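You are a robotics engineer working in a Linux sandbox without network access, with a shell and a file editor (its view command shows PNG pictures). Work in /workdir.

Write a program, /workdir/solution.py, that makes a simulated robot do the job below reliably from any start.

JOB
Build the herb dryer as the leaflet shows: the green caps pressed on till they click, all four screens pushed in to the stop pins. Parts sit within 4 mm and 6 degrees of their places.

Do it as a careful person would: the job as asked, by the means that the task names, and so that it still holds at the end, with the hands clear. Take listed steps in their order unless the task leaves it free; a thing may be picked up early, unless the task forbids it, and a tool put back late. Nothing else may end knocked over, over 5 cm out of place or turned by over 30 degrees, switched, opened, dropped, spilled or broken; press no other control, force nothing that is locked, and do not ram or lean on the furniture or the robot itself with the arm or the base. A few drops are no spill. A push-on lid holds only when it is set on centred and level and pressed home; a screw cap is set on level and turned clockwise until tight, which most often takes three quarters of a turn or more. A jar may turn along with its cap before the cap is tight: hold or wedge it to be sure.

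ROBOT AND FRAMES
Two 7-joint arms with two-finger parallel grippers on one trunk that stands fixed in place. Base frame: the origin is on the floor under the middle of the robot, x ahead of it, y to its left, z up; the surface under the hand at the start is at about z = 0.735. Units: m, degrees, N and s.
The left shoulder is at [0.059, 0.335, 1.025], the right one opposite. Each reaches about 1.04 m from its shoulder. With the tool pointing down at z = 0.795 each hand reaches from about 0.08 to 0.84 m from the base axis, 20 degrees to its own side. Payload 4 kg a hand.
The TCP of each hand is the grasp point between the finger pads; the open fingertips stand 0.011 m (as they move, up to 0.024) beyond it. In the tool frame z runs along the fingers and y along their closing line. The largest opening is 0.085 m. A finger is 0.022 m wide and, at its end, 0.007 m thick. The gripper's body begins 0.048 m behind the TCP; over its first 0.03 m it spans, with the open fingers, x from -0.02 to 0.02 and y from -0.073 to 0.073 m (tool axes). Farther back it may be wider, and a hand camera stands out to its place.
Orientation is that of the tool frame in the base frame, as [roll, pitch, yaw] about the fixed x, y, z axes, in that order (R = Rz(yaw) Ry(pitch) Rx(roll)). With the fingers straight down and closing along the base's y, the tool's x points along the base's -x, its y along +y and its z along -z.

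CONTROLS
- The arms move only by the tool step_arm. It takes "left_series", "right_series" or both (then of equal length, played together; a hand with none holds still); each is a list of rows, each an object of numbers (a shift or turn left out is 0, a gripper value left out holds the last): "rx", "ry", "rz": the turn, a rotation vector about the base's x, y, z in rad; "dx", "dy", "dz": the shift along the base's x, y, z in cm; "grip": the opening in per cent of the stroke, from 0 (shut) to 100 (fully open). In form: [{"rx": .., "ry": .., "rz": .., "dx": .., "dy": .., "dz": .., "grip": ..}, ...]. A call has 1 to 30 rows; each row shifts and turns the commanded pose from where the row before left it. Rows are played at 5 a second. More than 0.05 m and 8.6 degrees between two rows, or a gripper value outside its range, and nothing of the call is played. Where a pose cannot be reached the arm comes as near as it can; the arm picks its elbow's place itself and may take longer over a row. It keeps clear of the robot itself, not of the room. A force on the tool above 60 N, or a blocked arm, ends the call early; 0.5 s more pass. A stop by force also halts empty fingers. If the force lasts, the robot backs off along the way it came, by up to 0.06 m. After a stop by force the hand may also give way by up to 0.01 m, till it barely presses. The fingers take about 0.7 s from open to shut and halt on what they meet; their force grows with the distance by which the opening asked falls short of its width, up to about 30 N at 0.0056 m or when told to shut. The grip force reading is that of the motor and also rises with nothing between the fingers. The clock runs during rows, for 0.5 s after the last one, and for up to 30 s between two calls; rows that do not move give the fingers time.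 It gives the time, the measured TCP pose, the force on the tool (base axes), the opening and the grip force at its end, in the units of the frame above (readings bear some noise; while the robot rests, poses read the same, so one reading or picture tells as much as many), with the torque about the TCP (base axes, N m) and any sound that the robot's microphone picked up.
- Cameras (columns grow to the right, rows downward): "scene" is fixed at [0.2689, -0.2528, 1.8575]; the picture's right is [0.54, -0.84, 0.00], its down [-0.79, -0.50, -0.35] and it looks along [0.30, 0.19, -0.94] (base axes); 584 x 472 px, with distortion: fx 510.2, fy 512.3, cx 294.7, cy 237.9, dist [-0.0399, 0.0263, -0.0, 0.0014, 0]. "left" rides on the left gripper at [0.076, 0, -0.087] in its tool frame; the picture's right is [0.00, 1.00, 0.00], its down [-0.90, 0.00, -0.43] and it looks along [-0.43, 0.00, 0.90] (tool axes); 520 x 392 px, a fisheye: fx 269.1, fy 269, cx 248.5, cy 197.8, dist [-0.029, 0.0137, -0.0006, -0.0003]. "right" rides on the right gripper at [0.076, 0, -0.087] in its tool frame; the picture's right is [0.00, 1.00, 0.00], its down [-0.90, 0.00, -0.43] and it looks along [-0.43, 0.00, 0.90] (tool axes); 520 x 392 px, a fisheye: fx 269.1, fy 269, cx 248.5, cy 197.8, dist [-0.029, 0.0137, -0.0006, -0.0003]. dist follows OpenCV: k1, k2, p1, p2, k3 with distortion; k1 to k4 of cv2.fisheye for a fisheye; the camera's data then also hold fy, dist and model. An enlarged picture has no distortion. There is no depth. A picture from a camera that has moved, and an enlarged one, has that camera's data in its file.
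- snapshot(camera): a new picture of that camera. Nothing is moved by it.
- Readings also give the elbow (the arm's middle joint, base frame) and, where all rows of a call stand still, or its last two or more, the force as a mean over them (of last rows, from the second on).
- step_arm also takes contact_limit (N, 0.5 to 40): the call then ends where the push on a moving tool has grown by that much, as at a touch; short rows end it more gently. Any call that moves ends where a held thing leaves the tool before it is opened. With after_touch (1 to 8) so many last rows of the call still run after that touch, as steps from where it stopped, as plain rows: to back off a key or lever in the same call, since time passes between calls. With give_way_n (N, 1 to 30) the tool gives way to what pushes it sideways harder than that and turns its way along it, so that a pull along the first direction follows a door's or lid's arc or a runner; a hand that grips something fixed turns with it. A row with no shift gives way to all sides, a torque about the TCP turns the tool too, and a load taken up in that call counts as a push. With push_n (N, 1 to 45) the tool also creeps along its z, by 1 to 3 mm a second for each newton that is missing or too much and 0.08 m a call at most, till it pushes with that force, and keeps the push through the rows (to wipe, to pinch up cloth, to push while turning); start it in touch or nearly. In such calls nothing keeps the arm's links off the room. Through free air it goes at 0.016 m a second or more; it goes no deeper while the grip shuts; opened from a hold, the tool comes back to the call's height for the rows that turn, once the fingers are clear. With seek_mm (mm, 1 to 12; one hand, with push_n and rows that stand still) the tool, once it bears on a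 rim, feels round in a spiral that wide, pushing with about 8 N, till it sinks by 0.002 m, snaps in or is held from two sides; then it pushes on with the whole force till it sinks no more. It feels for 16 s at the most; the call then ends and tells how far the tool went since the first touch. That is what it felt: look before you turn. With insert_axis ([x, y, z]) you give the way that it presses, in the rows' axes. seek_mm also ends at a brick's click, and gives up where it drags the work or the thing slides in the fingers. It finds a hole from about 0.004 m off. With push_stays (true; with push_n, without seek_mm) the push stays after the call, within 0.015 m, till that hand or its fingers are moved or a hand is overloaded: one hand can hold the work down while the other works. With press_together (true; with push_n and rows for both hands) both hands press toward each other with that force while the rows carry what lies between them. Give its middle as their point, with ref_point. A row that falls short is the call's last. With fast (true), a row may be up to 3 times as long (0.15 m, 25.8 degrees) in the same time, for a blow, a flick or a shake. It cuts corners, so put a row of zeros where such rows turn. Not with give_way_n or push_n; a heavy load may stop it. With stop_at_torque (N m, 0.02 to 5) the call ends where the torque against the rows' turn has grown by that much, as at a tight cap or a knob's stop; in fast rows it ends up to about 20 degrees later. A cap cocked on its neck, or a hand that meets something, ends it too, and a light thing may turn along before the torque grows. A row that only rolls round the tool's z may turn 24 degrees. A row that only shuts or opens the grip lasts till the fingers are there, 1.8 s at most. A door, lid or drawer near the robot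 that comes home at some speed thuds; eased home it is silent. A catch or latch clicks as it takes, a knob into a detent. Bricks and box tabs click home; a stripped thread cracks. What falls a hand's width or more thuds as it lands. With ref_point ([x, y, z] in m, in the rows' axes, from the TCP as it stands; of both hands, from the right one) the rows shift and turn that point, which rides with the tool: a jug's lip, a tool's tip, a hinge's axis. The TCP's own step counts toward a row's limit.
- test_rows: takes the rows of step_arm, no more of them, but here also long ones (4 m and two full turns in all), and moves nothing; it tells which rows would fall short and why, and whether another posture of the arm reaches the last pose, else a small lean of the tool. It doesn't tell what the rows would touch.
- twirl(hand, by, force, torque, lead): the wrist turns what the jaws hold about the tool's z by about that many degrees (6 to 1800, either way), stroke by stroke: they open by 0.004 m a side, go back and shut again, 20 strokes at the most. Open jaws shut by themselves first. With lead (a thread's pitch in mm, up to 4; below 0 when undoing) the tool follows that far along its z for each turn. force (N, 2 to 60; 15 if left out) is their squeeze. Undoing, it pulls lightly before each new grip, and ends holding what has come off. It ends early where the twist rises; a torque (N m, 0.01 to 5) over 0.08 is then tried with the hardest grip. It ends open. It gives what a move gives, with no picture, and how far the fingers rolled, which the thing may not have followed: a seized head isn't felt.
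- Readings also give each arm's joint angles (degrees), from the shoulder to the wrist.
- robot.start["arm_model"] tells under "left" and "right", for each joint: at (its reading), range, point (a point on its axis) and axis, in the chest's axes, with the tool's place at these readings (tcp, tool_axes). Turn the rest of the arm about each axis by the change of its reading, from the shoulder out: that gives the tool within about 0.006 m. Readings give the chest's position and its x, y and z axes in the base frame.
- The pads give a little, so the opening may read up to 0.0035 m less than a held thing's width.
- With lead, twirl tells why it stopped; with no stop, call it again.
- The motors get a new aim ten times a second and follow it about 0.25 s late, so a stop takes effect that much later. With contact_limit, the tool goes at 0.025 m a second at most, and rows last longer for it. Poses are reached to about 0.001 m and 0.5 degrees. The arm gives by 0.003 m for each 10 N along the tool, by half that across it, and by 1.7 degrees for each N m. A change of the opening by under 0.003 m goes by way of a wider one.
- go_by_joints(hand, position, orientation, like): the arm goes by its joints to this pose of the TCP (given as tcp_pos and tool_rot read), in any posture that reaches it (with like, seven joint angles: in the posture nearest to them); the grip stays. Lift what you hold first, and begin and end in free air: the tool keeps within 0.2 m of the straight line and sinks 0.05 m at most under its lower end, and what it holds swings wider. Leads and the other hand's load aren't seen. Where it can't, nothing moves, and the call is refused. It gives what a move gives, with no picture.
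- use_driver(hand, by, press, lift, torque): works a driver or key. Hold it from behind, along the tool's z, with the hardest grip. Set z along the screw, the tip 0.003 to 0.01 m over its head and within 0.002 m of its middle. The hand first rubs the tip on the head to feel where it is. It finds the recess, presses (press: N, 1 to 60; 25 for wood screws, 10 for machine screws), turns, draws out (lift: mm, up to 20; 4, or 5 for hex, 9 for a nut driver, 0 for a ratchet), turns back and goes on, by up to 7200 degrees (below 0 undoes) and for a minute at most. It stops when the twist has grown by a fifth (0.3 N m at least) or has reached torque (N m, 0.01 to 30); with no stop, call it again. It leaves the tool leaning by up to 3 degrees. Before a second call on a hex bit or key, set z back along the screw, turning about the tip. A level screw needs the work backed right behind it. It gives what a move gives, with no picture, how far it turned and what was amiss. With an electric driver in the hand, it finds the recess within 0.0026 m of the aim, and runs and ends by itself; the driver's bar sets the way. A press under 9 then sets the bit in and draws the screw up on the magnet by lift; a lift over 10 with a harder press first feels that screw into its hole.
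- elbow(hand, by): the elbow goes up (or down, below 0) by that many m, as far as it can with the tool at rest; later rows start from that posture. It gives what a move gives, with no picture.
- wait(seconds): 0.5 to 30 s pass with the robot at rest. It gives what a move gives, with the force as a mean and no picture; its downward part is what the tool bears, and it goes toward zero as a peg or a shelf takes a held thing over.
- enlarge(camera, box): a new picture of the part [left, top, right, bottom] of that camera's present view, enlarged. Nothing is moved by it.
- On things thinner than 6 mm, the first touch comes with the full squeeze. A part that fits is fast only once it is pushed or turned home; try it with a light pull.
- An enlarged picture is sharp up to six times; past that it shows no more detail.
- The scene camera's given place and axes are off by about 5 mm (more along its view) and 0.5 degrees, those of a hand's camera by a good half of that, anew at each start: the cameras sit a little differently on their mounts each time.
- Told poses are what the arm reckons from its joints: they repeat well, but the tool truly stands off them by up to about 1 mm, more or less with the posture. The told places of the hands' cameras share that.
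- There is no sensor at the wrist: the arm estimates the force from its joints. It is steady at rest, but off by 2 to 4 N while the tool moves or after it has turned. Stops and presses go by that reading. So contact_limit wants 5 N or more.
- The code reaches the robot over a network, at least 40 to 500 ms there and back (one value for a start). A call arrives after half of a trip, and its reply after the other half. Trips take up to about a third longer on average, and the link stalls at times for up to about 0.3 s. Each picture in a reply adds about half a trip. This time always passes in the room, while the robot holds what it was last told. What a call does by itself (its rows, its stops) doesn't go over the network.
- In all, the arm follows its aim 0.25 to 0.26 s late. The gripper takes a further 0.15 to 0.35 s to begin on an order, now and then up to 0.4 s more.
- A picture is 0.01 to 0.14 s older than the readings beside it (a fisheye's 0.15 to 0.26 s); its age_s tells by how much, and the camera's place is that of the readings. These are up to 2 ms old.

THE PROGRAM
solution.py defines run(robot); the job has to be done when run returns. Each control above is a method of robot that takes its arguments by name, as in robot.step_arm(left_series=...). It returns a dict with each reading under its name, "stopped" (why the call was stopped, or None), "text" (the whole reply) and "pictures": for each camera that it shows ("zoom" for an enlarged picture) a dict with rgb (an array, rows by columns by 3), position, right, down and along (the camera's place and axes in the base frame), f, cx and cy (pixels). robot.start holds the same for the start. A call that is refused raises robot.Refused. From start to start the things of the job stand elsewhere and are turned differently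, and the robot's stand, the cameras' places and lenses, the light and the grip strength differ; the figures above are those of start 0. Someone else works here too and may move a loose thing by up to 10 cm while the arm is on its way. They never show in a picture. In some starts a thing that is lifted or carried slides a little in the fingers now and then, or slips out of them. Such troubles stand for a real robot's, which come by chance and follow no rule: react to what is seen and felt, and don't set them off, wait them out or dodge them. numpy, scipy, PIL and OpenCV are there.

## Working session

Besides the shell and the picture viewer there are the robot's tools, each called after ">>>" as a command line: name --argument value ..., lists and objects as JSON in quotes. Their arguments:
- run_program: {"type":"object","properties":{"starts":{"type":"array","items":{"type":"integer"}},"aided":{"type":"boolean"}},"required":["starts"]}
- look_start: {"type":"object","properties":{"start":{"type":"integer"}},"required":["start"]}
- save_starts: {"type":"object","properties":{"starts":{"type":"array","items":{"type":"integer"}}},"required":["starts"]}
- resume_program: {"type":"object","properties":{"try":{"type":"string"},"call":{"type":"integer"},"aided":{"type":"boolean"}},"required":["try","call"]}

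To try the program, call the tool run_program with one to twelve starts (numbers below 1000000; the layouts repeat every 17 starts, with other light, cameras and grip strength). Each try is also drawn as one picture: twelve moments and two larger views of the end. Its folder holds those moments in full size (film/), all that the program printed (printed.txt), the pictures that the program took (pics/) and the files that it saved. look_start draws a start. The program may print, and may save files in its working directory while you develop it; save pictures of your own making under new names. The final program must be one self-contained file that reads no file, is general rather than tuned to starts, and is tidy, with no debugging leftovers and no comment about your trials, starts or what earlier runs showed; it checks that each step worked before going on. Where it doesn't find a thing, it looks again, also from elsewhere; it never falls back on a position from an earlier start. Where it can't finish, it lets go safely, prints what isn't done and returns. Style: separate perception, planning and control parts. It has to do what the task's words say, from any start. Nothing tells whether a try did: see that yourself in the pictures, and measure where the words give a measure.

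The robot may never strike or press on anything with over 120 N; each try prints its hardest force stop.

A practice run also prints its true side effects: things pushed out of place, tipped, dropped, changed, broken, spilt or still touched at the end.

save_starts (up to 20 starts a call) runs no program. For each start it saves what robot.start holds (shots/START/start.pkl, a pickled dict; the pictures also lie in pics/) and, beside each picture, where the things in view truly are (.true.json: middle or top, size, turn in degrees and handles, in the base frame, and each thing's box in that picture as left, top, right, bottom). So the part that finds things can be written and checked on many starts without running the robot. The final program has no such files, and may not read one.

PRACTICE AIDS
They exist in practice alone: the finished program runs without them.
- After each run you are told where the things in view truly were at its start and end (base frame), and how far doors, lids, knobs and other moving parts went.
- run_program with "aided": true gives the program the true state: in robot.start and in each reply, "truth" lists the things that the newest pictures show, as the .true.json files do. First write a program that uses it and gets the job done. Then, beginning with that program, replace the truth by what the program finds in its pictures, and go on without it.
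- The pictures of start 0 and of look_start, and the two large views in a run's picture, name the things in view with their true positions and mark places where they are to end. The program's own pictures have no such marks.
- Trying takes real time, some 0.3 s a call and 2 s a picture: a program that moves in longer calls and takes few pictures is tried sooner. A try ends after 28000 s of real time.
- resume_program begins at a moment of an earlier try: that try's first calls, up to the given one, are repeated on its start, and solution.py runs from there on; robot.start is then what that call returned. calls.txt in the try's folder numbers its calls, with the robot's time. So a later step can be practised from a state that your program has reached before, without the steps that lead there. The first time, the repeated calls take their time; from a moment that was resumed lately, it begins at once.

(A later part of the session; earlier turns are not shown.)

```bash
cd /workdir && cat src/a_geometry.py src/b_fit.py
```

```text
"""Builds the herb dryer: side frames, top rails, caps, stop pins, then the four screens.

The file has five parts: geometry (poses and the shapes of the kit), perception (finding and
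measuring parts in the hand cameras), planning (grasps, postures, free paths), control (moving
one arm) and the job itself. Poses are 4 x 4 matrices in the robot's base frame, lengths are in
metres and angles in degrees; only the tables of shapes are in millimetres.
"""
import functools
import itertools
import re
from collections import namedtuple

import cv2
import numpy as np
from scipy.optimize import least_squares
from scipy.sparse.csgraph import dijkstra
from scipy.spatial.transform import Rotation

# ======================================================================================
# Geometry
# ======================================================================================

MM = 0.001
UP = np.array([0.0, 0.0, 1.0])
LEVEL = np.eye(4)
HANDS = ("left", "right")
TABLE_HEIGHT = 0.735


def norm(v):
    return np.linalg.norm(v, axis=-1)


def unit(v):
    return v / np.maximum(norm(v), 1e-12)[..., None]


def shift(x=0.0, y=0.0, z=0.0):
    pose = np.eye(4)
    pose[:3, 3] = x, y, z
    return pose


def turn(axes, degrees):
    pose = np.eye(4)
    pose[:3, :3] = Rotation.from_euler(axes, degrees, degrees=True).as_matrix()
    return pose


def inv(pose):
    return np.linalg.inv(pose)


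def apply(pose, points):
    """Maps points by one pose, or a list of points by each pose of a stack."""
    offset = pose[:3, 3] if pose.ndim == 2 else pose[..., None, :3, 3]
    return np.asarray(points, float) @ np.swapaxes(pose[..., :3, :3], -1, -2) + offset


def from_twist(twist):
    """The pose for a shift and a rotation vector (rad), given as six numbers."""
    pose = shift(*twist[:3])
    pose[:3, :3] = Rotation.from_rotvec(twist[3:]).as_matrix()
    return pose


def to_twist(pose):
    return np.r_[pose[:3, 3], Rotation.from_matrix(pose[:3, :3]).as_rotvec()]


def step_between(start, end):
    """The shift and the rotation vector, in base axes, that lead from one pose to another."""
    spin = Rotation.from_matrix(end[:3, :3] @ start[:3, :3].T).as_rotvec()
    return np.r_[end[:3, 3] - start[:3, 3], spin]


def stepped(pose, step):
    """The pose after such a step."""
    result = from_twist(step) @ pose
    result[:3, 3] = pose[:3, 3] + step[:3]
    return result


def angle_between(a, b):
    return np.degrees(np.arccos(np.clip(np.sum(unit(a) * unit(b), axis=-1), -1, 1)))


def heading(v):
    return np.degrees(np.arctan2(v[1], v[0]))


def roll_pitch_yaw(pose):
    yaw = heading(pose[:, 0])
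    rest = turn("z", -yaw) @ pose
    return np.array([heading((rest[1, 1], -rest[1, 2])), heading((rest[0, 0], -rest[2, 0])), yaw])


def along(point, axis):
    """A pose at the point whose z runs along the axis."""
    tilt = angle_between(axis, UP)
    return shift(*point) @ turn("ZYZ", [heading(axis), tilt, -heading(axis)])


def ring(x, y, z, radius, count=48):
    a = np.linspace(0, 2 * np.pi, count + 1)
    return np.c_[x + radius * np.cos(a), y + radius * np.sin(a), np.full(count + 1, float(z))]


def rectangle(x0, x1, y0, y1, z):
    return [(x0, y0, z), (x1, y0, z), (x1, y1, z), (x0, y1, z), (x0, y0, z)]


def lathe(x, y, profile):
    """The vertices of a turned piece with the given (radius, height) profile."""
    return np.vstack([ring(x, y, z, radius) for radius, z in profile])


def fillet(radius, z, size):
    """The profile of a rounded rim: an upper one for a size above 0, else a lower one."""
    return [(radius - abs(size) * (1 - np.cos(a)), z - size * (1 - np.sin(a)))
            for a in np.linspace(0, np.pi / 2, 6)]


class Shape:
    """A rigid form.

    Its volume is made of boxes (x0, x1, y0, y1, z0, z1) and upright rods (x, y, z0, z1, radius).
    It is recognised by sharp edges, by the outlines of round pieces and by the colours at points
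    inside it. It can lie in the attitudes of `rests` and is the same after each of `twins`."""

    def __init__(self, name, boxes=(), rods=(), edges=(), rounds=(), colours=None, rests=(LEVEL,),
                 twins=(LEVEL,)):
        self.name, self.rests, self.twins = name, rests, np.asarray(twins)
        self.boxes = np.array(boxes, float).reshape(-1, 3, 2) * MM
        self.rods = np.array(rods, float).reshape(-1, 5) * MM
        segments = [pair for line in edges for pair in zip(line[:-1], line[1:])]
        self.segments = np.array(segments, float).reshape(-1, 2, 3) * MM
        self.rounds = [np.array(vertices, float) * MM for vertices in rounds]
        self.colours = {name: np.array(at, float) * MM for name, at in (colours or {}).items()}
        bounds = np.array([*self.boxes, *[[(x - r, x + r), (y - r, y + r), (z0, z1)]
                                          for x, y, z0, z1, r in self.rods]])
        self.corners = np.array([corner for box in bounds for corner in itertools.product(*box)])
        self.low, self.high = self.corners.min(0), self.corners.max(0)
        self.middle, self.radius = (self.low + self.high) / 2, norm(self.high - self.low) / 2

    def surface(self):
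        """Points on the volume's skin, closer together on small pieces."""
        def span(a, b):
            return np.linspace(a, b, int(np.ceil((b - a) / (10 * MM) + 0.5)) + 1)

        points = []
        for box in self.boxes:
            grid = np.stack(np.meshgrid(*[span(*ends) for ends in box]), -1).reshape(-1, 3)
            points.append(grid[np.isclose(grid[..., None], box).any((1, 2))])
        for x, y, z0, z1, radius in self.rods:
            count = max(12, int(2 * np.pi * radius / (10 * MM)))
            points += [ring(x, y, z, radius, count)[1:] for z in span(z0, z1)]
        return np.vstack(points)

    def lying(self, rest):
        """The pose in which it lies on the plane z = 0, with its middle over the origin."""
        x, y, _ = apply(rest, self.middle)
        return shift(-x, -y, -apply(rest, self.surface)[:, 2].min()) @ rest

    def distance(self, points):
        """The signed distance of each point from the volume."""
        at = np.ascontiguousarray(points.T)
        gaps = [np.maximum(box[:, :1] - at, at - box[:, 1:]) for box in self.boxes]
        gaps += [np.array([np.hypot(at[0] - x, at[1] - y) - radius,
                           np.maximum(z0 - at[2], at[2] - z1)])
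                 for x, y, z0, z1, radius in self.rods]
        return np.min([np.sqrt((np.maximum(gap, 0) ** 2).sum(0)) + np.minimum(gap.max(0), 0)
                       for gap in gaps], axis=0)

    def hides(self, points, eye, own=False, skin=0.25 * MM):
        """Tells for each point whether its line of sight to the eye runs through the volume.
        The shape's own points are not hidden by the piece that they lie in."""
        ray = eye - points + 1e-12
        crossings = []
        for box in self.boxes:
            t = (box + (skin, -skin) - points[..., None]) / ray[..., None]
            crossings.append((t.min(2).max(1), t.max(2).min(1)))
        for x, y, z0, z1, radius in self.rods:
            t = (np.array([z0 + skin, z1 - skin]) - points[:, 2:]) / ray[:, 2:]
            offset, speed = points[:, :2] - (x, y), norm(ray[:, :2])
            nearest = -np.sum(offset * ray[:, :2], axis=1) / speed ** 2
            miss = norm(offset + nearest[:, None] * ray[:, :2])
            half = np.sqrt(np.maximum((radius - skin) ** 2 - miss ** 2, 0)) / speed
            crossings.append((np.maximum(t.min(1), nearest - half),
                              np.minimum(t.max(1), nearest + half)))
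        return np.any([((enter if own else leave) > 0) & (enter < leave) & (leave < 1)
                       for enter, leave in crossings], axis=0)

    def outline(self, eye):
        """The line segments that can show as edges from the eye."""
        segments = [self.segments]
        for vertices in self.rounds:
            local = apply(inv(along(eye, vertices.mean(0) - eye)), vertices)
            flat = (1000 * local[:, :2] / local[:, 2:]).astype(np.float32)
            corners = vertices[cv2.convexHull(flat, returnPoints=False)[:, 0]]
            segments.append(np.stack([corners, np.roll(corners, -1, axis=0)], axis=1))
        return np.vstack(segments)


class Body:
    """A shape at a pose."""

    def __init__(self, shape, pose):
        self.shape, self.pose = shape, pose

    @property
    def middle(self):
        return apply(self.pose, self.shape.middle)

    @property
    def surface(self):
        return apply(self.pose, self.shape.surface)

    @property
    def corners(self):
        return apply(self.pose, self.shape.corners)

    @property
    def top(self):
        return self.pose @ shift(z=self.shape.high[2])

    def distance(self, points, horizon):
        """The signed distance of each point from the body, up to the horizon."""
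        local = apply(inv(self.pose), points)
        inside = (local > self.shape.low - horizon) & (local < self.shape.high + horizon)
        near = inside[..., 0] & inside[..., 1] & inside[..., 2]
        distances = np.full(near.shape, float(horizon))
        if near.any():
            distances[near] = np.minimum(self.shape.distance(local[near]), horizon)
        return distances

    def nearest_twin(self, pose):
        """Of all poses that look like the given one, that which is nearest to the body's own."""
        if self.shape.twins is ROUND:
            relative = inv(self.pose) @ pose
            return self.pose @ along(relative[:3, 3], relative[:3, 2])
        return max(pose @ self.shape.twins, key=lambda twin: np.trace(inv(self.pose) @ twin))

    def is_near(self, pose, mm, degrees):
        twin = self.nearest_twin(pose)
        return (norm(apply(twin, self.shape.middle) - self.middle) < mm * MM
                and norm(step_between(self.pose, twin)[3:]) < np.radians(degrees))

    def hides(self, points, eye, own=False):
        return self.shape.hides(apply(inv(self.pose), points), apply(inv(self.pose), eye), own)

    def edge_points(self, eye, spacing, within=None, most=1200):
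        """Evenly spaced points on the edges that face the eye, and the edges' directions.
        `within` tells which points are wanted at all."""
        ends = apply(self.pose, self.shape.outline(apply(inv(self.pose), eye)))
        runs = ends[:, 1] - ends[:, 0]
        spans = np.r_[0, np.cumsum(norm(np.cross(runs, unit(ends.mean(1) - eye))) + 1e-9)]
        place = np.interp(np.arange(0.3 * MM, spans[-1], spacing), spans, np.arange(len(spans)))
        index = place.astype(int)
        points = ends[index, 0] + (place - index)[:, None] * runs[index]
        chosen = np.flatnonzero(within(points)) if within else np.arange(len(points))
        chosen = chosen[::len(chosen) // most + 1]
        chosen = chosen[~self.hides(points[chosen], eye, own=True)]
        return points[chosen], unit(runs[index[chosen]])


def bodies_near(bodies, points, horizon):
    """Those of the bodies that come within the horizon of the points' bounding box."""
    coordinates = np.ascontiguousarray(points.reshape(-1, 3).T)
    low, high = coordinates.min(1) - horizon, coordinates.max(1) + horizon
    return [body for body in bodies
            if np.all((corners := body.corners).min(0) < high) and np.all(corners.max(0) > low)]


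def clearance(bodies, points, horizon):
    """The distance of each point from the nearest of the bodies, up to the horizon."""
    distances = np.full(points.shape[:-1], float(horizon))
    for body in bodies_near(bodies, points, horizon):
        distances = np.minimum(distances, body.distance(points, horizon))
    return distances


ROUND = np.array([turn("z", angle) for angle in range(0, 360, 15)])


# The base's frame lies in the middle of its top face, with x from the label to the pin holes.
BASE = Shape(
    "base", boxes=[(-78, 78, -110, 110, -26, 0)],
    edges=[rectangle(-78, 78, -110, 110, 0), rectangle(-61, 61, 76, 86, 0),
           rectangle(-61, 61, -86, -76, 0), ring(48, 35, 0, 5), ring(48, -35, 0, 5)],
    colours={"brown": list(itertools.product((-70, 0, 70), (-100, -50, 0, 50, 100), (-1,)))})
SLOT_DEPTH = 18 * MM
DRYER = Shape("whole dryer", boxes=[(-80, 78, -110, 110, 0, 180)])

# The work board, its holders, the table and the walls with their shelves are given in the frame
# that the base has at the start.
BOARD = Shape("work board", boxes=[(-210, 90, -400, 400, -35, -26)])
HOLDERS = Shape("holders", boxes=[(-41, 61, y - 5, y + 5, -26, -7) for y in (-350, -330, 330, 350)]
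                + [(-119, -91, y - 14, y + 14, -26, 19) for y in (-340, 340)])
TABLE = Shape("table", boxes=[(-250, 550, -570, 630, -200, -35)])
WALLS = Shape("walls", boxes=[(-900, 550, 615, 900, -200, 1200), (540, 800, -900, 900, -200, 1200),
                              (205, 550, -900, 900, 700, 1200), (330, 550, -900, 900, 590, 700)])
TRUNK = Shape("trunk", boxes=[(-150, 150, -450, 450, 600, 750)],
              rods=[(-50, 0, 700, 2000, 50), (59, -335, 700, 1080, 55), (59, 335, 700, 1080, 55)])
LINK = Shape("link", rods=[(0, 0, -50, 370, 60)])

# The leaflet stands on the middle of its lower edge and leans back.
LEAFLET = Shape(
    "leaflet", boxes=[(0, 30, -210, 210, 0, 300)], rests=[turn("y", 30)],
    edges=[[(0, -210, 150), (0, -210, 0), (0, 210, 0), (0, 210, 150)]],
    colours={"white": [(0, y, z) for y in range(-200, 201, 50) for z in (8, 20)]})

# A side frame stands on its origin, with the runners toward its +y.
RUNNER_TOPS = (27.5, 59.5, 91.5, 123.5)
FRAME = Shape(
    "side frame",
    boxes=[(-60, 60, -4.5, 4.5, 0, 29), (-60, 60, -4.5, 4.5, 143, 164.7),
           (-60, -38.2, -4.5, 4.5, 0, 164.7), (38.2, 60, -4.5, 4.5, 0, 164.7)]
    + [(-x, x, 4, 13.5, z - 6, z - drop) for z in RUNNER_TOPS for x, drop in ((60, 3), (52, 0))],
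    rods=[(x, 0, 164, 186, 4) for x in (-48.2, 48.2)],
    edges=[[(-x, y, z0), (-x, y, z1), (x, y, z1), (x, y, z0), (-x, y, z0)]
           for y in (-4.45, 4.45) for x, z0, z1 in ((60, 0, 164.7), (38.2, 29, 143))]
    + [[(x, -4.5, z), (x, 4.5, z)] for x in (-60, 60) for z in (0, 164.7)]
    + [rectangle(-60, 60, 4.5, 13.5, z - 6) for z in RUNNER_TOPS]
    + [[(-60, 13.5, z - 6), (-60, 13.5, z - 3), (-52, 13.5, z), (52, 13.5, z), (60, 13.5, z - 3),
        (60, 13.5, z - 6)] for z in RUNNER_TOPS]
    + [[(-60, 13.5, z - 3), (-60, 4.5, z - 3), (-52, 4.5, z), (52, 4.5, z), (60, 4.5, z - 3),
        (60, 13.5, z - 3)] for z in RUNNER_TOPS]
    + [ring(x, 0, 187, 2.5) for x in (-48.2, 48.2)],
    rounds=[lathe(x, 0, [(4, 164.8), (4, 184.7), (2.5, 187)]) for x in (-48.2, 48.2)],
    colours={"yellow": [(x, 0, z) for x in (-49, 49) for z in (12, 40, 72, 104, 150)],
             "brown": [(0, 9, z - 3) for z in RUNNER_TOPS[1:]]},
    rests=[turn("x", 90), turn("x", -90)])

# A rail's origin is its middle; it runs along y.
RAIL = Shape(
    "top rail", boxes=[(-10, 10, -98, 98, -6, 6)],
    edges=[rectangle(-10, 10, -98, 98, z) for z in (-6, 6)]
    + [[(x, y, -6), (x, y, 6)] for x in (-10, 10) for y in (-98, 98)]
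< truncated lines 341-376 >
...) @ turn("z", yaw) @ shift(y=-0.34) for yaw in (0, 180)],
    PIN: [shift(-0.105, y, -0.026) for y in (-0.34, 0.34)]}

# In the tool frame: the hand camera, the line of sight that passes well clear of the fingers, and
# a frame at the TCP whose z leads away from the camera.
CAMERA = shift(0.076, 0, -0.0865) @ turn("YZ", [-25.5, 90])
SIGHT = CAMERA @ turn("x", 13)
FROM_CAMERA = along((0, 0, 0), -CAMERA[:3, 3])


def fingertip(gap):
    """How far the fingertips stand beyond the TCP at this opening."""
    return np.sqrt(0.05715 ** 2 - (gap / 2 - 0.005) ** 2) - 0.033


@functools.lru_cache(maxsize=None)
def gripper_shape(gap_mm):
    """The hand with its cameras and the wrist, in the tool frame."""
    half, tip = gap_mm / 2, fingertip(gap_mm * MM) / MM
    finger = [(11, half, half + 7, tip - 38, tip), (11, half + 6, half + 14, tip - 38, tip - 6),
              (18, half, half + 31, tip - 52, tip - 32),
              (19, min(half, 14), max(half + 32, 56), -50, tip - 50)]
    return Shape(
        "gripper",
        boxes=[(-x, x, *sorted((side * y0, side * y1)), z0, z1)
               for side in (-1, 1) for x, y0, y1, z0, z1 in finger]
        + [(-20, 20, -73, 73, -95, -48), (60, 98, -15, 15, -116, -76), (35, 62, -8, 8, -125, -100),
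           (35, 80, -48, 48, -162, -128), (-57, -32, -15, 15, -120, -77)],
        rods=[(0, 0, -270, -88, 38)])


def gripper(gap):
    return gripper_shape(int(round(np.clip(gap / MM, 0, 85))))


# ======================================================================================
# Perception
# ======================================================================================

Fit = namedtuple("Fit", "pose support covariance")

# Ranges of redness and of yellowness, counted from the colour of the work board.
COLOURS = {"brown": ((0.08, 0.33), (-0.35, 0.6)), "yellow": ((-0.2, 0.05), (0.06, 2)),
           "green": ((-9, -0.27), (-0.26, 2)), "red": ((0.4, 9), (-2, 2)),
           "white": ((-0.09, 0.06), (-0.46, -0.12))}


def sample(image, pixels):
    pixels = pixels.astype(np.float32)
    return cv2.remap(image, pixels[..., 0], pixels[..., 1], cv2.INTER_CUBIC)


def tint(rgb):
    """Redness and yellowness; neither changes much with shade."""
    red, green, blue = np.moveaxis(np.log(np.maximum(rgb, 0) + 4.0), -1, 0)
    return np.stack([red - green - 0.45 * (green - blue), green - blue], axis=-1)


def wood_tint(rgb):
    """The tint of the pale wood, which is the commonest yellowish thing in a wide picture."""
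    tints = tint(cv2.blur(np.asarray(rgb, np.float32), (3, 3)))[np.mean(rgb, axis=-1) > 50]
    return np.median(tints[tints[:, 1] > np.percentile(tints[:, 1], 97) - 0.25], axis=0)


def has_colour(tints, name):
    low, high = np.transpose(COLOURS[name])
    return np.all((tints > low) & (tints < high), axis=-1)


def contrast(rgb, blur):
    """Relative slopes of brightness and of two colour differences, along columns and rows."""
    mix = np.array([[1, 1, 1], [3, -3, 0], [1.5, 1.5, -3]], np.float32) / 3
    image = cv2.GaussianBlur(rgb @ mix.T, (0, 0), blur)
    level = np.maximum(cv2.GaussianBlur(image[..., 0], (0, 0), 4 * blur + 4), 0)[..., None] + 15
    gain = 2.5 * np.hypot(blur, 1) / 8 / level
    return [(cv2.Sobel(image, -1, *order) * gain).astype(np.float32) for order in ((1, 0), (0, 1))]


def edge_response(slopes, across):
    """How clearly (0 to 1) the slopes show an edge that lies across the given direction."""
    u, v = across[..., :1], across[..., 1:]
    strength = np.maximum(norm(u * slopes[0] + v * slopes[1])
                          - norm(v * slopes[0] - u * slopes[1]), 0)
    return strength / (strength + 0.15)


class View:
    """A picture with the camera's pose, the gripper that stands in it and the board's tint.
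    `doubt` is how far (mm) the things in it may seem off their places."""

    def __init__(self, picture, pose, hand, board_tint):
        self.rgb = np.asarray(picture["rgb"], np.float32)
        self.focal, self.centre = picture["f"], np.array([picture["cx"], picture["cy"]])
        self.fisheye = picture["dist"] if picture.get("model") == "fisheye" else None
        self.size = np.array(self.rgb.shape[1::-1])
        self.pose, self.hand, self.board_tint = pose, hand, board_tint
        self.doubt, self._slopes = 0.8, {}

    @property
    def eye(self):
        return self.pose[:3, 3]

    def project(self, points):
        local = apply(inv(self.pose), points)
        if self.fisheye is None:
            return self.focal * local[..., :2] / np.maximum(local[..., 2:], 1e-3) + self.centre
        angle = np.arctan2(norm(local[..., :2]), local[..., 2])
        radius = angle * np.polyval([*self.fisheye[::-1], 1], np.minimum(angle, 1.3) ** 2)
        return self.focal * radius[..., None] * unit(local[..., :2]) + self.centre

    def contains(self, points):
        pixels = self.project(points)
        return np.all((pixels > 3) & (pixels < self.size - 4), axis=-1)

    def sees(self, points, bodies):
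        """Tells which points are in the picture and hidden by neither the bodies nor the hand."""
        seen = self.contains(points)
        for body in bodies_near([self.hand, *bodies], np.vstack([points, self.eye]), 0):
            seen[seen] = ~body.hides(points[seen], self.eye)
        return seen

    def slopes(self, blur):
        if blur not in self._slopes:
            self._slopes[blur] = contrast(self.rgb, blur)
        return self._slopes[blur]

    def colours(self, points):
        """The mean colour of a few pixels around each point."""
        patch = self.project(points)[:, None] + ring(0, 0, 0, 1.2, 6)[1:, :2]
        return sample(self.rgb, patch).mean(1)


class EdgeProbes:
    """Short scans across the edges that a body should show, `reach` to either side.

    points: where each scan crosses its edge; normals: the direction in space that it measures;
    pixel: what one pixel spans there; response: the edge strength (0 to 1) along the scan."""

    STEPS = 24

    def __init__(self, body, views, others, reach):
        scans = [self._scan(body, view, others, reach) for view in views]
        self.points, self.normals, self.pixel, self.step, self.response = (
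            np.concatenate(column) for column in zip(*scans))

    def _scan(self, body, view, others, reach):
        spacing = max(0.5 * MM, 0.8 * norm(body.middle - view.eye) / view.focal)
        points, tangents = body.edge_points(view.eye, min(spacing, MM), view.contains)
        seen = view.sees(points, others)
        points, tangents = points[seen], tangents[seen]
        if not len(points):
            return points, points, np.zeros(0), np.zeros(0), np.zeros((0, 2 * self.STEPS + 1))
        normals = unit(np.cross(tangents, points - view.eye))
        pixels = view.project(points)
        across = unit(view.project(points + 1e-4 * tangents) - pixels)[:, ::-1] * (1, -1)
        scale = np.sum((view.project(points + 1e-4 * normals) - pixels) * across, axis=1) / 1e-4
        pixel = 1 / np.abs(scale)
        step = np.maximum(reach, 3 * pixel) / self.STEPS
        offsets = np.outer(step * scale, np.arange(-self.STEPS, self.STEPS + 1))
        scan = pixels[:, None] + offsets[..., None] * across[:, None]
        blur = 0.9 * 2 ** np.clip(np.round(np.log2(np.median(step / pixel))), 0, 3)
        slopes = [sample(image, scan) for image in view.slopes(blur)]
        return points, normals, pixel, step, edge_response(slopes, across[:, None])

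    def jacobian(self, frame):
        """How far each edge moves along its normal for a twist of the body about the frame."""
        normals = self.normals @ frame[:3, :3]
        return np.c_[normals, np.cross(apply(inv(frame), self.points), normals)]

    def best_twist(self, frame, spread):
        """Searches the twists within the spread for the one that lays most edges on edges."""
        rng = np.random.default_rng(0)
        moves = (self.jacobian(frame) / self.step[:, None]).astype(np.float32)
        rows = np.arange(len(moves))
        best = np.zeros((1, 6))
        for width, blur in ((1.0, 3.0), (0.4, 2.0), (0.2, 1.2), (0.1, 0.8), (0.04, 0.8)):
            response = cv2.GaussianBlur(self.response, (15, 1), blur)
            response[:, 0] = response[:, -1] = response.mean(1)
            twists = best[rng.integers(len(best), size=1500)]
            twists = np.vstack([best, twists + rng.normal(size=twists.shape) * spread * width])
            columns = (twists.astype(np.float32) @ moves.T + self.STEPS + 0.5).astype(np.int32)
            score = response[rows, np.clip(columns, 0, 2 * self.STEPS)].mean(1)
            score -= 0.001 * np.sum((twists / spread) ** 2, axis=1)
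            best = twists[np.argsort(-score)[:25]]
        return best[0]

    def nearest_edges(self):
        """The offset and the strength of the clearest edge near the middle of each scan."""
        before, here, after = self.response[:, :-2], self.response[:, 1:-1], self.response[:, 2:]
        columns = np.arange(1 - self.STEPS, self.STEPS)
        peaks = np.where((here > before) & (here >= after), here, 0)
        best = np.argmax(peaks / (1 + (2.5 * columns / self.STEPS) ** 2), axis=1)
        at = np.arange(len(best)), best
        between = (after[at] - before[at]) / np.maximum(2 * here[at] - before[at] - after[at], 1e-6)
        return (columns[best] + np.clip(between / 2, -1, 1)) * self.step, peaks[at]


def leeway(mm, degrees):
    """The spread of a twist: shifts along and turns about a frame's three axes."""
    return np.r_[np.ones(3) * mm * MM, np.ones(3) * np.radians(degrees)]


def fit_body(body, views, others, spread, frame=None):
    """Moves a body, by about the spread at most, till its edges lie on those in the views.

    The spread is taken about the frame (the body's own if left out); the other bodies may hide
    edges. An outline may seem to swell a little, so its size says little about its distance. The
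    result's support is the share of the expected edges that were found."""
    frame = body.pose if frame is None else frame
    others = [other for other in others if other.shape not in (BOARD, TABLE)]
    twist, unseen = np.zeros(6), Fit(body.pose, 0.0, np.diag(spread ** 2))

    def moved():
        return Body(body.shape, frame @ from_twist(twist) @ inv(frame) @ body.pose)

    def probe(reach):
        return EdgeProbes(moved(), views, others, reach)

    probes = probe(MM)
    if len(probes.points) < 20:
        return unseen
    reach = np.clip(2.5 * np.percentile(norm(probes.jacobian(frame) * spread), 80), 2 * MM, 0.04)
    search = spread
    while reach > 1.9 * MM and len((probes := probe(reach)).points) >= 20:
        twist = to_twist(from_twist(probes.best_twist(frame, search)) @ from_twist(twist))
        reach, search = reach / 3, search / 3
    for reach in (2 * MM, 1.2 * MM, 0.8 * MM, 0.8 * MM):
        probes = probe(reach)
        if len(probes.points) < 20:
            return unseen
        offsets, strength = probes.nearest_edges()
        swell = np.sum(probes.normals * unit(probes.points - moved().middle), axis=1)
        jacobian, change = np.c_[probes.jacobian(frame), swell], np.zeros(7)
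        prior = np.r_[spread, 0.25 * MM] ** -2
        noise = np.hypot(0.4 * probes.pixel, 0.12 * MM)
        for slack in (3.0, 2.0, 1.5, 1.5):
            misfit = (offsets - jacobian @ change) / (slack * noise)
            weights = strength ** 2 / (1 + misfit ** 2) / noise ** 2 * 0.2
            normal = jacobian.T @ (weights[:, None] * jacobian) + np.diag(prior)
            change = inv(normal) @ (jacobian.T @ (weights * offsets) - np.r_[twist, 0] * prior)
        twist = to_twist(from_twist(change[:6]) @ from_twist(twist))
    found = (strength > 0.3) & (np.abs(offsets - jacobian @ change) < 2.5 * noise)
    return Fit(moved().pose, found.mean(), inv(normal[:6, :6]))


def best_of(fits):
    return max(fits, key=lambda fit: fit.support)


def fit_warily(body, views, others, narrow, wide, frame):
    """Fits within the narrow spread, or within the wide one where that does clearly better."""
    fit = fit_body(body, views, others, narrow, frame)
    other = fit_body(body, views, others, wide, frame) if fit.support < 0.92 else fit
    return other if other.support > fit.support + 0.08 else fit


def covariance_about(target, spread, source):
    """The covariance, about the target frame, of twists that spread about the source frame."""
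    link = inv(target) @ source
    twists = np.array([to_twist(link @ from_twist(one) @ inv(link)) for one in np.diag(spread)])
    return twists.T @ twists


def fit_together(body, outlooks, others, spread, frame, point):
    """Fits a body in each outlook (a list of views from one place) and blends the results. An
    outlook is trusted most near the point, and little along its line of sight. Where outlooks
    disagree, the support is less; one that cannot see the body counts as undecided."""
    fits = [fit_body(body, views, others, spread, frame) for views in outlooks]
    twists = np.array([to_twist(inv(frame) @ fit.pose @ inv(body.pose) @ frame) for fit in fits])
    prior, weights, pulls = np.diag(spread ** -2), [], []
    for (view, *_), fit, twist in zip(outlooks, fits, twists):
        doubt = covariance_about(frame, leeway((view.doubt, view.doubt, 3), (0.5, 0.5, 0.2)),
                                 along(point, view.eye - point))
        evidence = inv(fit.covariance) - prior
        damping = inv(np.eye(6) + evidence @ doubt)
        weights.append(damping @ evidence)
        pulls.append(damping @ inv(fit.covariance) @ twist)
    covariance = inv(prior + sum(weights))
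    blend = covariance @ sum(pulls)
    discord = sum(misfit @ weight @ misfit for misfit, weight in zip(twists - blend, weights))
    return Fit(frame @ from_twist(blend) @ inv(frame) @ body.pose,
               np.mean([fit.support or 0.5 for fit in fits]) - 0.002 * discord, covariance)


def fit_held(part, tool, hold, outlooks, others, point):
    """Finds how a part sits between the pads: still as it was gripped, unless the outlooks clearly
    show that it has slid or turned."""
    def fit_from(pose):
        return fit_together(Body(part.shape, pose), outlooks, others,
                            leeway((1.5, 1, 1.5), (0.8, 1.2, 0.8)), tool, point)

    gripped = Body(part.shape, tool @ hold)
    steady = fit_from(gripped.pose)
    if steady.support > 0.91:
        return steady
    starts = [fit_body(gripped, views, others, leeway((5, 1, 5), (1, 8, 1)), tool).pose
              for views in outlooks + [sum(outlooks, [])] * (len(outlooks) > 1)]
    if not part.is_near(gripped.pose, 4, 3):
        starts.append(part.pose)
    slid = best_of(map(fit_from, starts))
    return slid if slid.support > steady.support + 0.1 / len(outlooks) else steady


def is_exact(shape, fit):
    """Whether a fit from close by can be trusted. A cap looks much the same however it lies."""
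    return fit.support > (0.7 if shape is CAP else 0.5)
```

```bash
cd /workdir && cat src/c_find.py
```

```text
def colour_match(body, views, others):
    """The share of a body's sample points that show their colour, as a mean over its colours."""
    shares = []
    for name, points in body.shape.colours.items():
        points, hits = apply(body.pose, points), []
        for view in views:
            seen = view.sees(points, others)
            seen &= ~body.hides(points + 16 * MM * unit(view.eye - points), view.eye)
            hits.extend(has_colour(tint(view.colours(points)) - view.board_tint, name)[seen])
        if hits:
            shares.append(np.mean(hits))
    return np.mean(shares) if shares else 0.3


def is_recognised(body, support, views, others):
    """Whether edges and colours together show that the body is there."""
    colour, least = colour_match(body, views, others), 0.6 if body.shape is SCREEN else 0.45
    return support > least and colour > 0.25 and support + 0.5 * colour > 0.9


class FlatMap:
    """Several views laid over each other on one level plane, as maps of edges and colours."""

    CELL = 2 * MM
    DIRECTIONS = 8

    def __init__(self, views, plane, bounds, bodies):
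        grid = np.meshgrid(*[np.arange(*ends, self.CELL) for ends in bounds], 0.0)
        self.cells = np.stack(grid, axis=-1)[:, :, 0]
        points = apply(plane, self.cells)
        across = ring(0, 0, 0, 1, 2 * self.DIRECTIONS)[:self.DIRECTIONS, :2].astype(np.float32)
        weights, total = 1e-3, 0.4e-3
        for view in views:
            coarse = points[1::3, 1::3]
            seen = view.sees(coarse.reshape(-1, 3), bodies).reshape(coarse.shape[:2])
            weight = (seen * unit(view.eye - coarse)[..., 2] ** 6).astype(np.float32)
            weight = cv2.resize(weight, points.shape[1::-1])
            flat = sample(view.rgb, view.project(points))
            slopes, tints = contrast(flat, 0.8), tint(flat) - view.board_tint
            layers = [cv2.dilate(edge_response(slopes, direction), None) for direction in across]
            layers += [has_colour(tints, name).astype(np.float32) for name in COLOURS]
            weights, total = weights + weight, total + weight * np.array(layers)
        layers = np.array([cv2.GaussianBlur(layer, (0, 0), 0.7) for layer in total / weights])
        self.edges = layers[:self.DIRECTIONS]
        self.colours = dict(zip(COLOURS, layers[self.DIRECTIONS:]))

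    def match(self, points, tangents, colours):
        """For each cell, how well a pattern of edges and colours fits when it is centred there."""
        def shifted(layer, point):
            move = np.c_[np.eye(2), -np.round(point[:2] / self.CELL)]
            return cv2.warpAffine(layer, move, layer.shape[::-1], flags=cv2.INTER_NEAREST)

        score = np.mean([sum(shifted(self.colours[name], point) for point in at) / len(at)
                         for name, at in colours.items()], axis=0)
        score[score < 0.65] = 0
        rows, columns = np.nonzero(score)
        across = (heading(tangents.T) + 90) / 180
        bins = np.round(across * self.DIRECTIONS).astype(int) % self.DIRECTIONS
        x, y = np.round(points[:, :2] / self.CELL).astype(int).T
        score[rows, columns] *= self.edges[
            bins, np.clip(rows[:, None] + y, 0, score.shape[0] - 1),
            np.clip(columns[:, None] + x, 0, score.shape[1] - 1)].mean(1)
        return score


def likely_poses(shape, rest, views, ground, bounds, bodies, count=6):
    """The best places for a shape that lies on a level ground, as (score, pose)."""
    model = Body(shape, shape.lying(rest))
    points, tangents = model.edge_points(0.4 * UP, min(shape.radius / 8, 5 * MM))
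    level = np.abs(points[:, 2] - points[:, 2:]) < 4 * MM
    common = level.sum(1) > 0.6 * level.sum(1).max()
    chosen = level[np.argmax(np.where(common, points[:, 2], -1))]
    flat = FlatMap(views, ground @ shift(z=np.median(points[chosen, 2])), bounds, bodies)
    yaws = [turn("z", yaw) for yaw in ([0] if shape is CAP else range(0, 360, 3))]
    best, best_yaw = np.zeros(flat.cells.shape[:2]), np.zeros(flat.cells.shape[:2], int)
    for index, yaw in enumerate(yaws):
        score = flat.match(apply(yaw, points[chosen]), apply(yaw, tangents[chosen]),
                           {name: apply(yaw @ model.pose, at) for name, at in shape.colours.items()})
        best_yaw[score > best] = index
        best = np.maximum(best, score)
    found = []
    while len(found) < count and best.max() > 0.1:
        cell = np.unravel_index(best.argmax(), best.shape)
        pose = ground @ shift(*flat.cells[cell]) @ yaws[best_yaw[cell]] @ model.pose
        found.append((best[cell], pose))
        best[norm(flat.cells - flat.cells[cell]) < 16 * MM] = 0
    return found


def mouth_evidence(cap, views, others):
    """Above 0 if the cap's end faces look as they should: dark at the mouth, plain at the top."""
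    votes = []
    for view, end in itertools.product(views, (-1, 1)):
        face = apply(cap.pose, np.vstack([ring(0, 0, 9 * end, r, 8)[1:] for r in (2, 7)]) * MM)
        facing = angle_between(view.eye - face[0], end * cap.pose[:3, 2]) < 62
        if facing and view.sees(face, others).all():
            inner, outer = np.median(view.colours(face).sum(1).reshape(2, -1), axis=1)
            votes.append(end * np.clip((inner / (outer + 1) - 0.68) / 0.2, -1, 1))
    return np.mean(votes) if votes else 0.0


def fit_cap(middle, views, others):
    """Fits a cap that lies in any way: first its axis, then which end is its mouth."""
    attitudes = [LEVEL] + [turn("ZY", [yaw, tilt]) for tilt, turned in ((45, 360), (90, 180))
                           for yaw in range(0, turned, turned // 6)]
    rough = sorted((fit_body(Body(CAP, shift(*middle) @ attitude), views, others,
                             leeway(3, (12, 12, 0.1))) for attitude in attitudes),
                   key=lambda fit: fit.support)
    fits = [fit_body(Body(CAP, fit.pose @ turn("y", flip)), views, others, leeway(1, (5, 5, 0.1)))
            for fit in rough[-2:] for flip in (0, 180)]
    return max(fits, key=lambda fit: fit.support
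               + 0.3 * min(mouth_evidence(Body(CAP, fit.pose), views, others), 0))


def overlap(body, other, margin):
    """The share of a body's sample points that lie within the margin of another body."""
    core = apply(body.pose, np.vstack(list(body.shape.colours.values())))
    return np.mean(other.distance(core, 2 * margin) < margin)


class Workplace:
    """What is known of the things on the table. Mirages are parts that seemed to be there from
    afar but were not on a close look."""

    SEARCHED = (-0.33, 0.40), (-0.60, 0.62)
    FLAT = leeway((1.5, 1.5, 0.05), (0.1, 0.1, 2))
    DRIFT = {BASE: (0.01, 0.01, 0.01), FRAME: (2, 4, 0.01), RAIL: (2, 3, 0.01)}
    PLAY = {FRAME: leeway((0.5, 0.3, 0.02), (0.7, 0.02, 0.08)),
            RAIL: leeway((0.7, 0.7, 0.02), (0.02, 0.02, 0.3))}

    def __init__(self, base_pose):
        self.base, self.board, self.table = (Body(s, base_pose) for s in (BASE, BOARD, TABLE))
        self.grounds = [self.base, self.board, self.table]
        self.fixtures = self.grounds + [Body(HOLDERS, base_pose), Body(WALLS, base_pose)]
        self.loose, self.fitted = self.parts_in_holders(), []
        self.leaflet, self.mirages = None, []

    def parts_in_holders(self):
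        return [Body(shape, self.board.pose @ pose)
                for shape, poses in IN_HOLDERS.items() for pose in poses]

    def bodies(self, but=None):
        return [body for body in [*self.fixtures, *self.loose, *self.fitted, self.leaflet]
                if body is not but and body is not None]

    def missing(self):
        return [shape for shape, count in KIT.items()
                if sum(body.shape is shape for body in self.bodies()) < count]

    def ground_under(self, point):
        """The uppermost of base, board and table that lies under the point, if any."""
        for ground in self.grounds:
            at = apply(inv(ground.pose), point)
            if np.all((at > ground.shape.low)[:2] & (at < ground.shape.high)[:2]):
                return ground
        return None

    def find_dryer(self, views):
        """Follows the base, and all that is fitted to it, if it has been shifted."""
        dryer = [self.base, *self.fitted]

        def fit_at(pose, mm, index=0):
            carried = [Body(part.shape, pose @ inv(self.base.pose) @ part.pose) for part in dryer]
            return fit_body(carried.pop(index), views, carried,
                            leeway((mm, mm, 0.05), (0.05, 0.05, mm / 3)), pose)

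        def rated(fit):
            """The fit with the support of the base, the frames and the rails together."""
            fits = [fit_at(fit.pose, 1, index) for index in range(min(len(dryer), 5))]
            return fit._replace(support=np.mean([one.support for one in fits]))

        fit = rated(fit_at(self.base.pose, 3))
        if fit.support < 0.5:
            grid = itertools.product(np.linspace(-0.1, 0.1, 9), repeat=2)
            fits = sorted((fit_at(shift(x, y) @ self.base.pose, 8) for x, y in grid),
                          key=lambda fit: fit.support)
            fit = best_of(map(rated, fits[-6:]))
        if fit.support > 0.5 and not self.base.is_near(fit.pose, 3, 1):
            x, y, _ = fit.pose[:3, 3]
            pose = shift(x, y, self.base.pose[2, 3]) @ turn("z", heading(fit.pose[:, 0]))
            move = pose @ inv(self.base.pose)
            for body in dryer:
                body.pose = move @ body.pose

    def find_leaflet(self, views):
        bounds = (0.1, 0.5), self.SEARCHED[1]
        fits = [fit_body(Body(LEAFLET, pose), views, self.fixtures,
                         leeway((5, 15, 1), (0.2, 1, 2)), shift(*pose[:3, 3]))
                for _, pose in likely_poses(LEAFLET, LEAFLET.rests[0], views,
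                                            self.table.top, bounds, self.fixtures, 3)]
        if fits and (best := best_of(fits)).support > 0.5:
            self.leaflet = Body(LEAFLET, best.pose)

    def find_loose_parts(self, views, guesses, thorough):
        """Looks for all parts that are not yet fitted: where they were or are guessed to be, then
        all over in their usual attitude, then in the dryer and, if thorough, in any attitude."""
        guesses, self.loose = self.loose + guesses, []
        dryer, spread = Body(DRYER, self.base.pose), leeway((3, 2, 1), 1.5)
        inside = [guess for guess in guesses if overlap(guess, dryer, MM)]
        self._admit([guess for guess in guesses if guess not in inside], views, spread)
        for shape in self.missing():
            self._search(shape, shape.rests[:1], [self.board, self.table], views)
        self._admit(inside, views, spread)
        for shape in self.missing() if thorough else ():
            self._search(shape, shape.rests, self.grounds, views)

    def _search(self, shape, rests, grounds, views):
        found = [(score, pose) for rest, ground in itertools.product(rests, grounds)
                 for score, pose in likely_poses(shape, rest, views, ground.top,
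                                                 self._bounds(ground, shape), self.bodies())
                 if score > 0.35 and self._lies_on(Body(shape, pose), ground)]
        found.sort(key=lambda entry: -entry[0])
        self._admit([Body(shape, pose) for _, pose in found], views, leeway((3, 3, 2), 2))

    def _bounds(self, ground, shape):
        low, high = ground.shape.low[:2] - shape.radius, ground.shape.high[:2] + shape.radius
        return np.clip([low, high], *np.transpose(self.SEARCHED)).T

    def _lies_on(self, body, ground):
        grounds = [self.ground_under(point) for point in ring(*body.middle, 6 * MM, 4)]
        return ground in grounds and self.ground_under(body.middle) is not None

    def _admit(self, candidates, views, spread):
        """Takes on, of each kind that is missing, those candidates that the views confirm."""
        for body in candidates:
            others, parts = self.bodies(), self.loose + self.fitted
            if (body.shape not in self.missing()
                    or any(overlap(body, part, 2 * MM) > 0.2 for part in parts)):
                continue
            fit = fit_body(body, views, others, spread, shift(*body.pose[:3, 3]))
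            body.pose = fit.pose
            doubtful, double = (
                any(overlap(body, one, margin) > 0.5 for one in group if one.shape is body.shape)
                for group, margin in ((self.mirages, 10 * MM), (parts, 5 * MM)))
            if not double and is_recognised(body, fit.support - 0.2 * doubtful, views, others):
                self.loose.append(body)

    def refit(self, body, guesses, views, spread, centre, hands=()):
        """Corrects a body's pose from new views, starting from each of the guessed poses. Gives the
        fit, or None if the views do not show the body."""
        others = [*hands, *self.bodies(body)]
        fit = best_of(fit_body(Body(body.shape, pose), views, others, spread, shift(*centre))
                      for pose in guesses)
        if (fit.support > 0.75
                or is_recognised(Body(body.shape, fit.pose), fit.support, views, others)):
            body.pose = fit.pose
            return fit
        return None

    def measure_loose(self, part, views):
        """Finds a part's exact pose, however it lies, in close views. Tells if it is there."""
        others, centre, believed = self.bodies(but=part), shift(*part.middle), part.pose
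        if part.shape is CAP:
            best = fit_cap(part.middle, views, others)
        else:
            rolls = (0, -30, 30, 90) if part.shape is RAIL else (0,)
            best = best_of(fit_body(Body(part.shape, part.pose @ turn("y", roll)), views, others,
                                    leeway(3, 3), centre) for roll in rolls)
        part.pose = best.pose
        if not is_recognised(part, best.support - 0.2 * (part.shape is RAIL), views, others):
            part.pose = believed
            self.mirages.append(Body(part.shape, believed))
            return False
        self._settle(part, views, best.support)
        return True

    def _settle(self, part, views, support):
        """Lays a part exactly flat, and on the ground, if it nearly is and either the views agree
        or there is nothing else that it could rest on. One that lies aslant is only kept from
        reaching into the ground."""
        others, centre = self.bodies(but=part), shift(*part.middle)
        ups = [(part.pose @ twin @ inv(rest))[:3, 2]
               for rest in part.shape.rests for twin in part.shape.twins]
        up = max(ups, key=lambda axis: axis[2])
        if angle_between(up, UP) < 12:
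            flat = Body(part.shape, centre @ inv(along(part.middle, up)) @ part.pose)
            ground = self.ground_under(part.middle) or self.table
            height = flat.surface[:, 2].min() - ground.top[2, 3]
            alone = (height < 8 * MM
                     and all(self.ground_under(point) is ground for point in flat.corners)
                     and clearance(others, flat.surface + (2 * MM - height) * UP, MM).min() == MM)
            if alone or height < 3.5 * MM:
                flat.pose = shift(z=-height) @ flat.pose
            fits = [fit_body(flat, [view], others, self.FLAT, centre) for view in views]
            if alone or np.mean([fit.support for fit in fits]) > support - 0.06:
                steps = [step_between(flat.pose, fit.pose) for fit in fits]
                part.pose = stepped(flat.pose, np.mean(steps, axis=0))
        part.pose = shift(z=-clearance(self.grounds, part.surface, 0).min()) @ part.pose

    def line_up(self, outlooks, guides, point, others):
        """Measures fitted parts from several outlooks and shifts the views so that near the point
        they all agree on these parts. Gives each outlook's shift, or None where it shows none."""
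        doubts = MM * np.array([(0.8, 0.8, 0.8)] * len(outlooks)
                               + [self.DRIFT[guide.shape] for guide in guides])
        rows, values, shown = list(np.diag(1 / doubts.ravel())), [0.0] * doubts.size, set()
        for (k, views), (j, guide) in itertools.product(enumerate(outlooks),
                                                        enumerate(guides, len(outlooks))):
            for direction, move in self._apparent_moves(views, guide, point, others):
                row = np.zeros(doubts.shape)
                row[j], row[k] = direction, -direction
                rows.append(row.ravel())
                values.append(direction @ move)
                shown.add(k)
        shifts = [shift(*move) for move in (np.linalg.pinv(rows) @ values).reshape(-1, 3)]
        for k in shown:
            for view in outlooks[k]:
                view.pose, view.doubt = shifts[k] @ view.pose, 0.3
        for guide, move in zip(guides, shifts[len(outlooks):]):
            if shown and guide is not self.base:
                guide.pose = self.planted(guide.shape, move @ guide.pose)
                fit = fit_body(guide, sum((outlooks[k] for k in shown), []),
                               others + self.bodies(guide), self.PLAY[guide.shape])
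                if fit.support > 0.5:
                    guide.pose = self.planted(guide.shape, fit.pose)
        return [shifts[k] if k in shown else None for k in range(len(outlooks))]

    def _apparent_moves(self, views, guide, point, others):
        """How a guide seems to have moved at the point, once for each direction in which the views
        show that well; a direction's length is its weight. No move shows along the line of sight,
        nor along edges that all run alike."""
        frame = along(point, views[0].eye - point)
        fit = fit_warily(guide, views, others + self.bodies(guide),
                         leeway((2.5, 2.5, 0.05), 0.15), leeway((3.5, 3.5, 1), 0.8), frame)
        move = apply(fit.pose @ inv(guide.pose), point) - point
        variances, axes = np.linalg.eigh(fit.covariance[:2, :2])
        return [(frame[:3, :2] @ axis / np.hypot(doubt, 0.15 * MM), move)
                for doubt, axis in zip(np.sqrt(variances), axes.T)
                if fit.support > 0.5 and doubt < 0.35 * MM]

    def has_given_way(self, guides, views, others):
        """Whether fitted parts no longer show where they stood."""
        fits = [fit_body(guide, views, others + self.bodies(guide), leeway(1, 0.2))
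                for guide in guides]
        return np.mean([fit.support for fit in fits]) < 0.4

    def planted(self, shape, pose):
        """A fitted frame's foot stands in its slot, whatever its top does."""
        if shape is not FRAME:
            return pose
        x, y, _ = apply(inv(self.base.pose) @ pose, (0, 0, 0.18))
        foot = np.array([x, np.sign(y) * 0.0807, -SLOT_DEPTH])
        yaw = heading((inv(self.base.pose) @ pose)[:, 0])
        return self.base.pose @ along(foot, np.array([0, y - foot[1], 0.18])) @ turn("z", yaw)


def find_base(view, table_height):
    """The dryer's base in a wide view, or None."""
    ground = shift(z=table_height + BASE.low[2] - TABLE.high[2])
    spread = leeway((3, 3, 1), (0.3, 0.3, 1.5))
    for _, pose in likely_poses(BASE, LEVEL, [view], ground, ((0.15, 1.0), (-0.6, 0.6)), [], 3):
        fits = [fit_body(Body(BASE, pose @ turn("z", yaw)), [view], [], spread) for yaw in (0, 180)]
        best = max(fits, key=lambda fit: fit.support + 0.05 * fit.pose[0, 0])
        if best.support > 0.7:
            return shift(*best.pose[:3, 3]) @ turn("z", heading(best.pose[:, 0]))
    return None


def calibrate_camera(base, views, others):
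    """From views of the base out of several directions: how the camera truly sits on its mount,
    and where the base truly is. None if too few of the views agree on that."""
    base = Body(BASE, fit_body(base, views, others, leeway(7, (0.001, 0.001, 1.5))).pose)
    fits = [fit_body(base, [view], others, leeway(3, 0.5)) for view in views]
    good = [(view.pose, fit) for view, fit in zip(views, fits) if fit.support > 0.75]

    def unpack(x):
        return from_twist(x[:6]), base.pose @ from_twist(np.r_[x[6:9], 0, 0, x[9]])

    def misfits(x):
        mount, pose = unpack(x)
        parts = [x[:6] / leeway(3, 0.4)]
        for camera, fit in good:
            doubt = fit.covariance + np.diag(leeway(0.3, 0.05) ** 2)
            error = to_twist(inv(pose) @ camera @ mount @ inv(camera) @ fit.pose)
            parts.append(np.linalg.cholesky(inv(doubt)).T @ error)
        return np.concatenate(parts)

    solution = least_squares(misfits, np.zeros(10), x_scale=MM, loss="soft_l1", f_scale=2)
    plausible, *agreeing = np.abs(solution.fun).reshape(-1, 6).max(1) < 5
    return unpack(solution.x) if plausible and sum(agreeing) >= 4 else None
```

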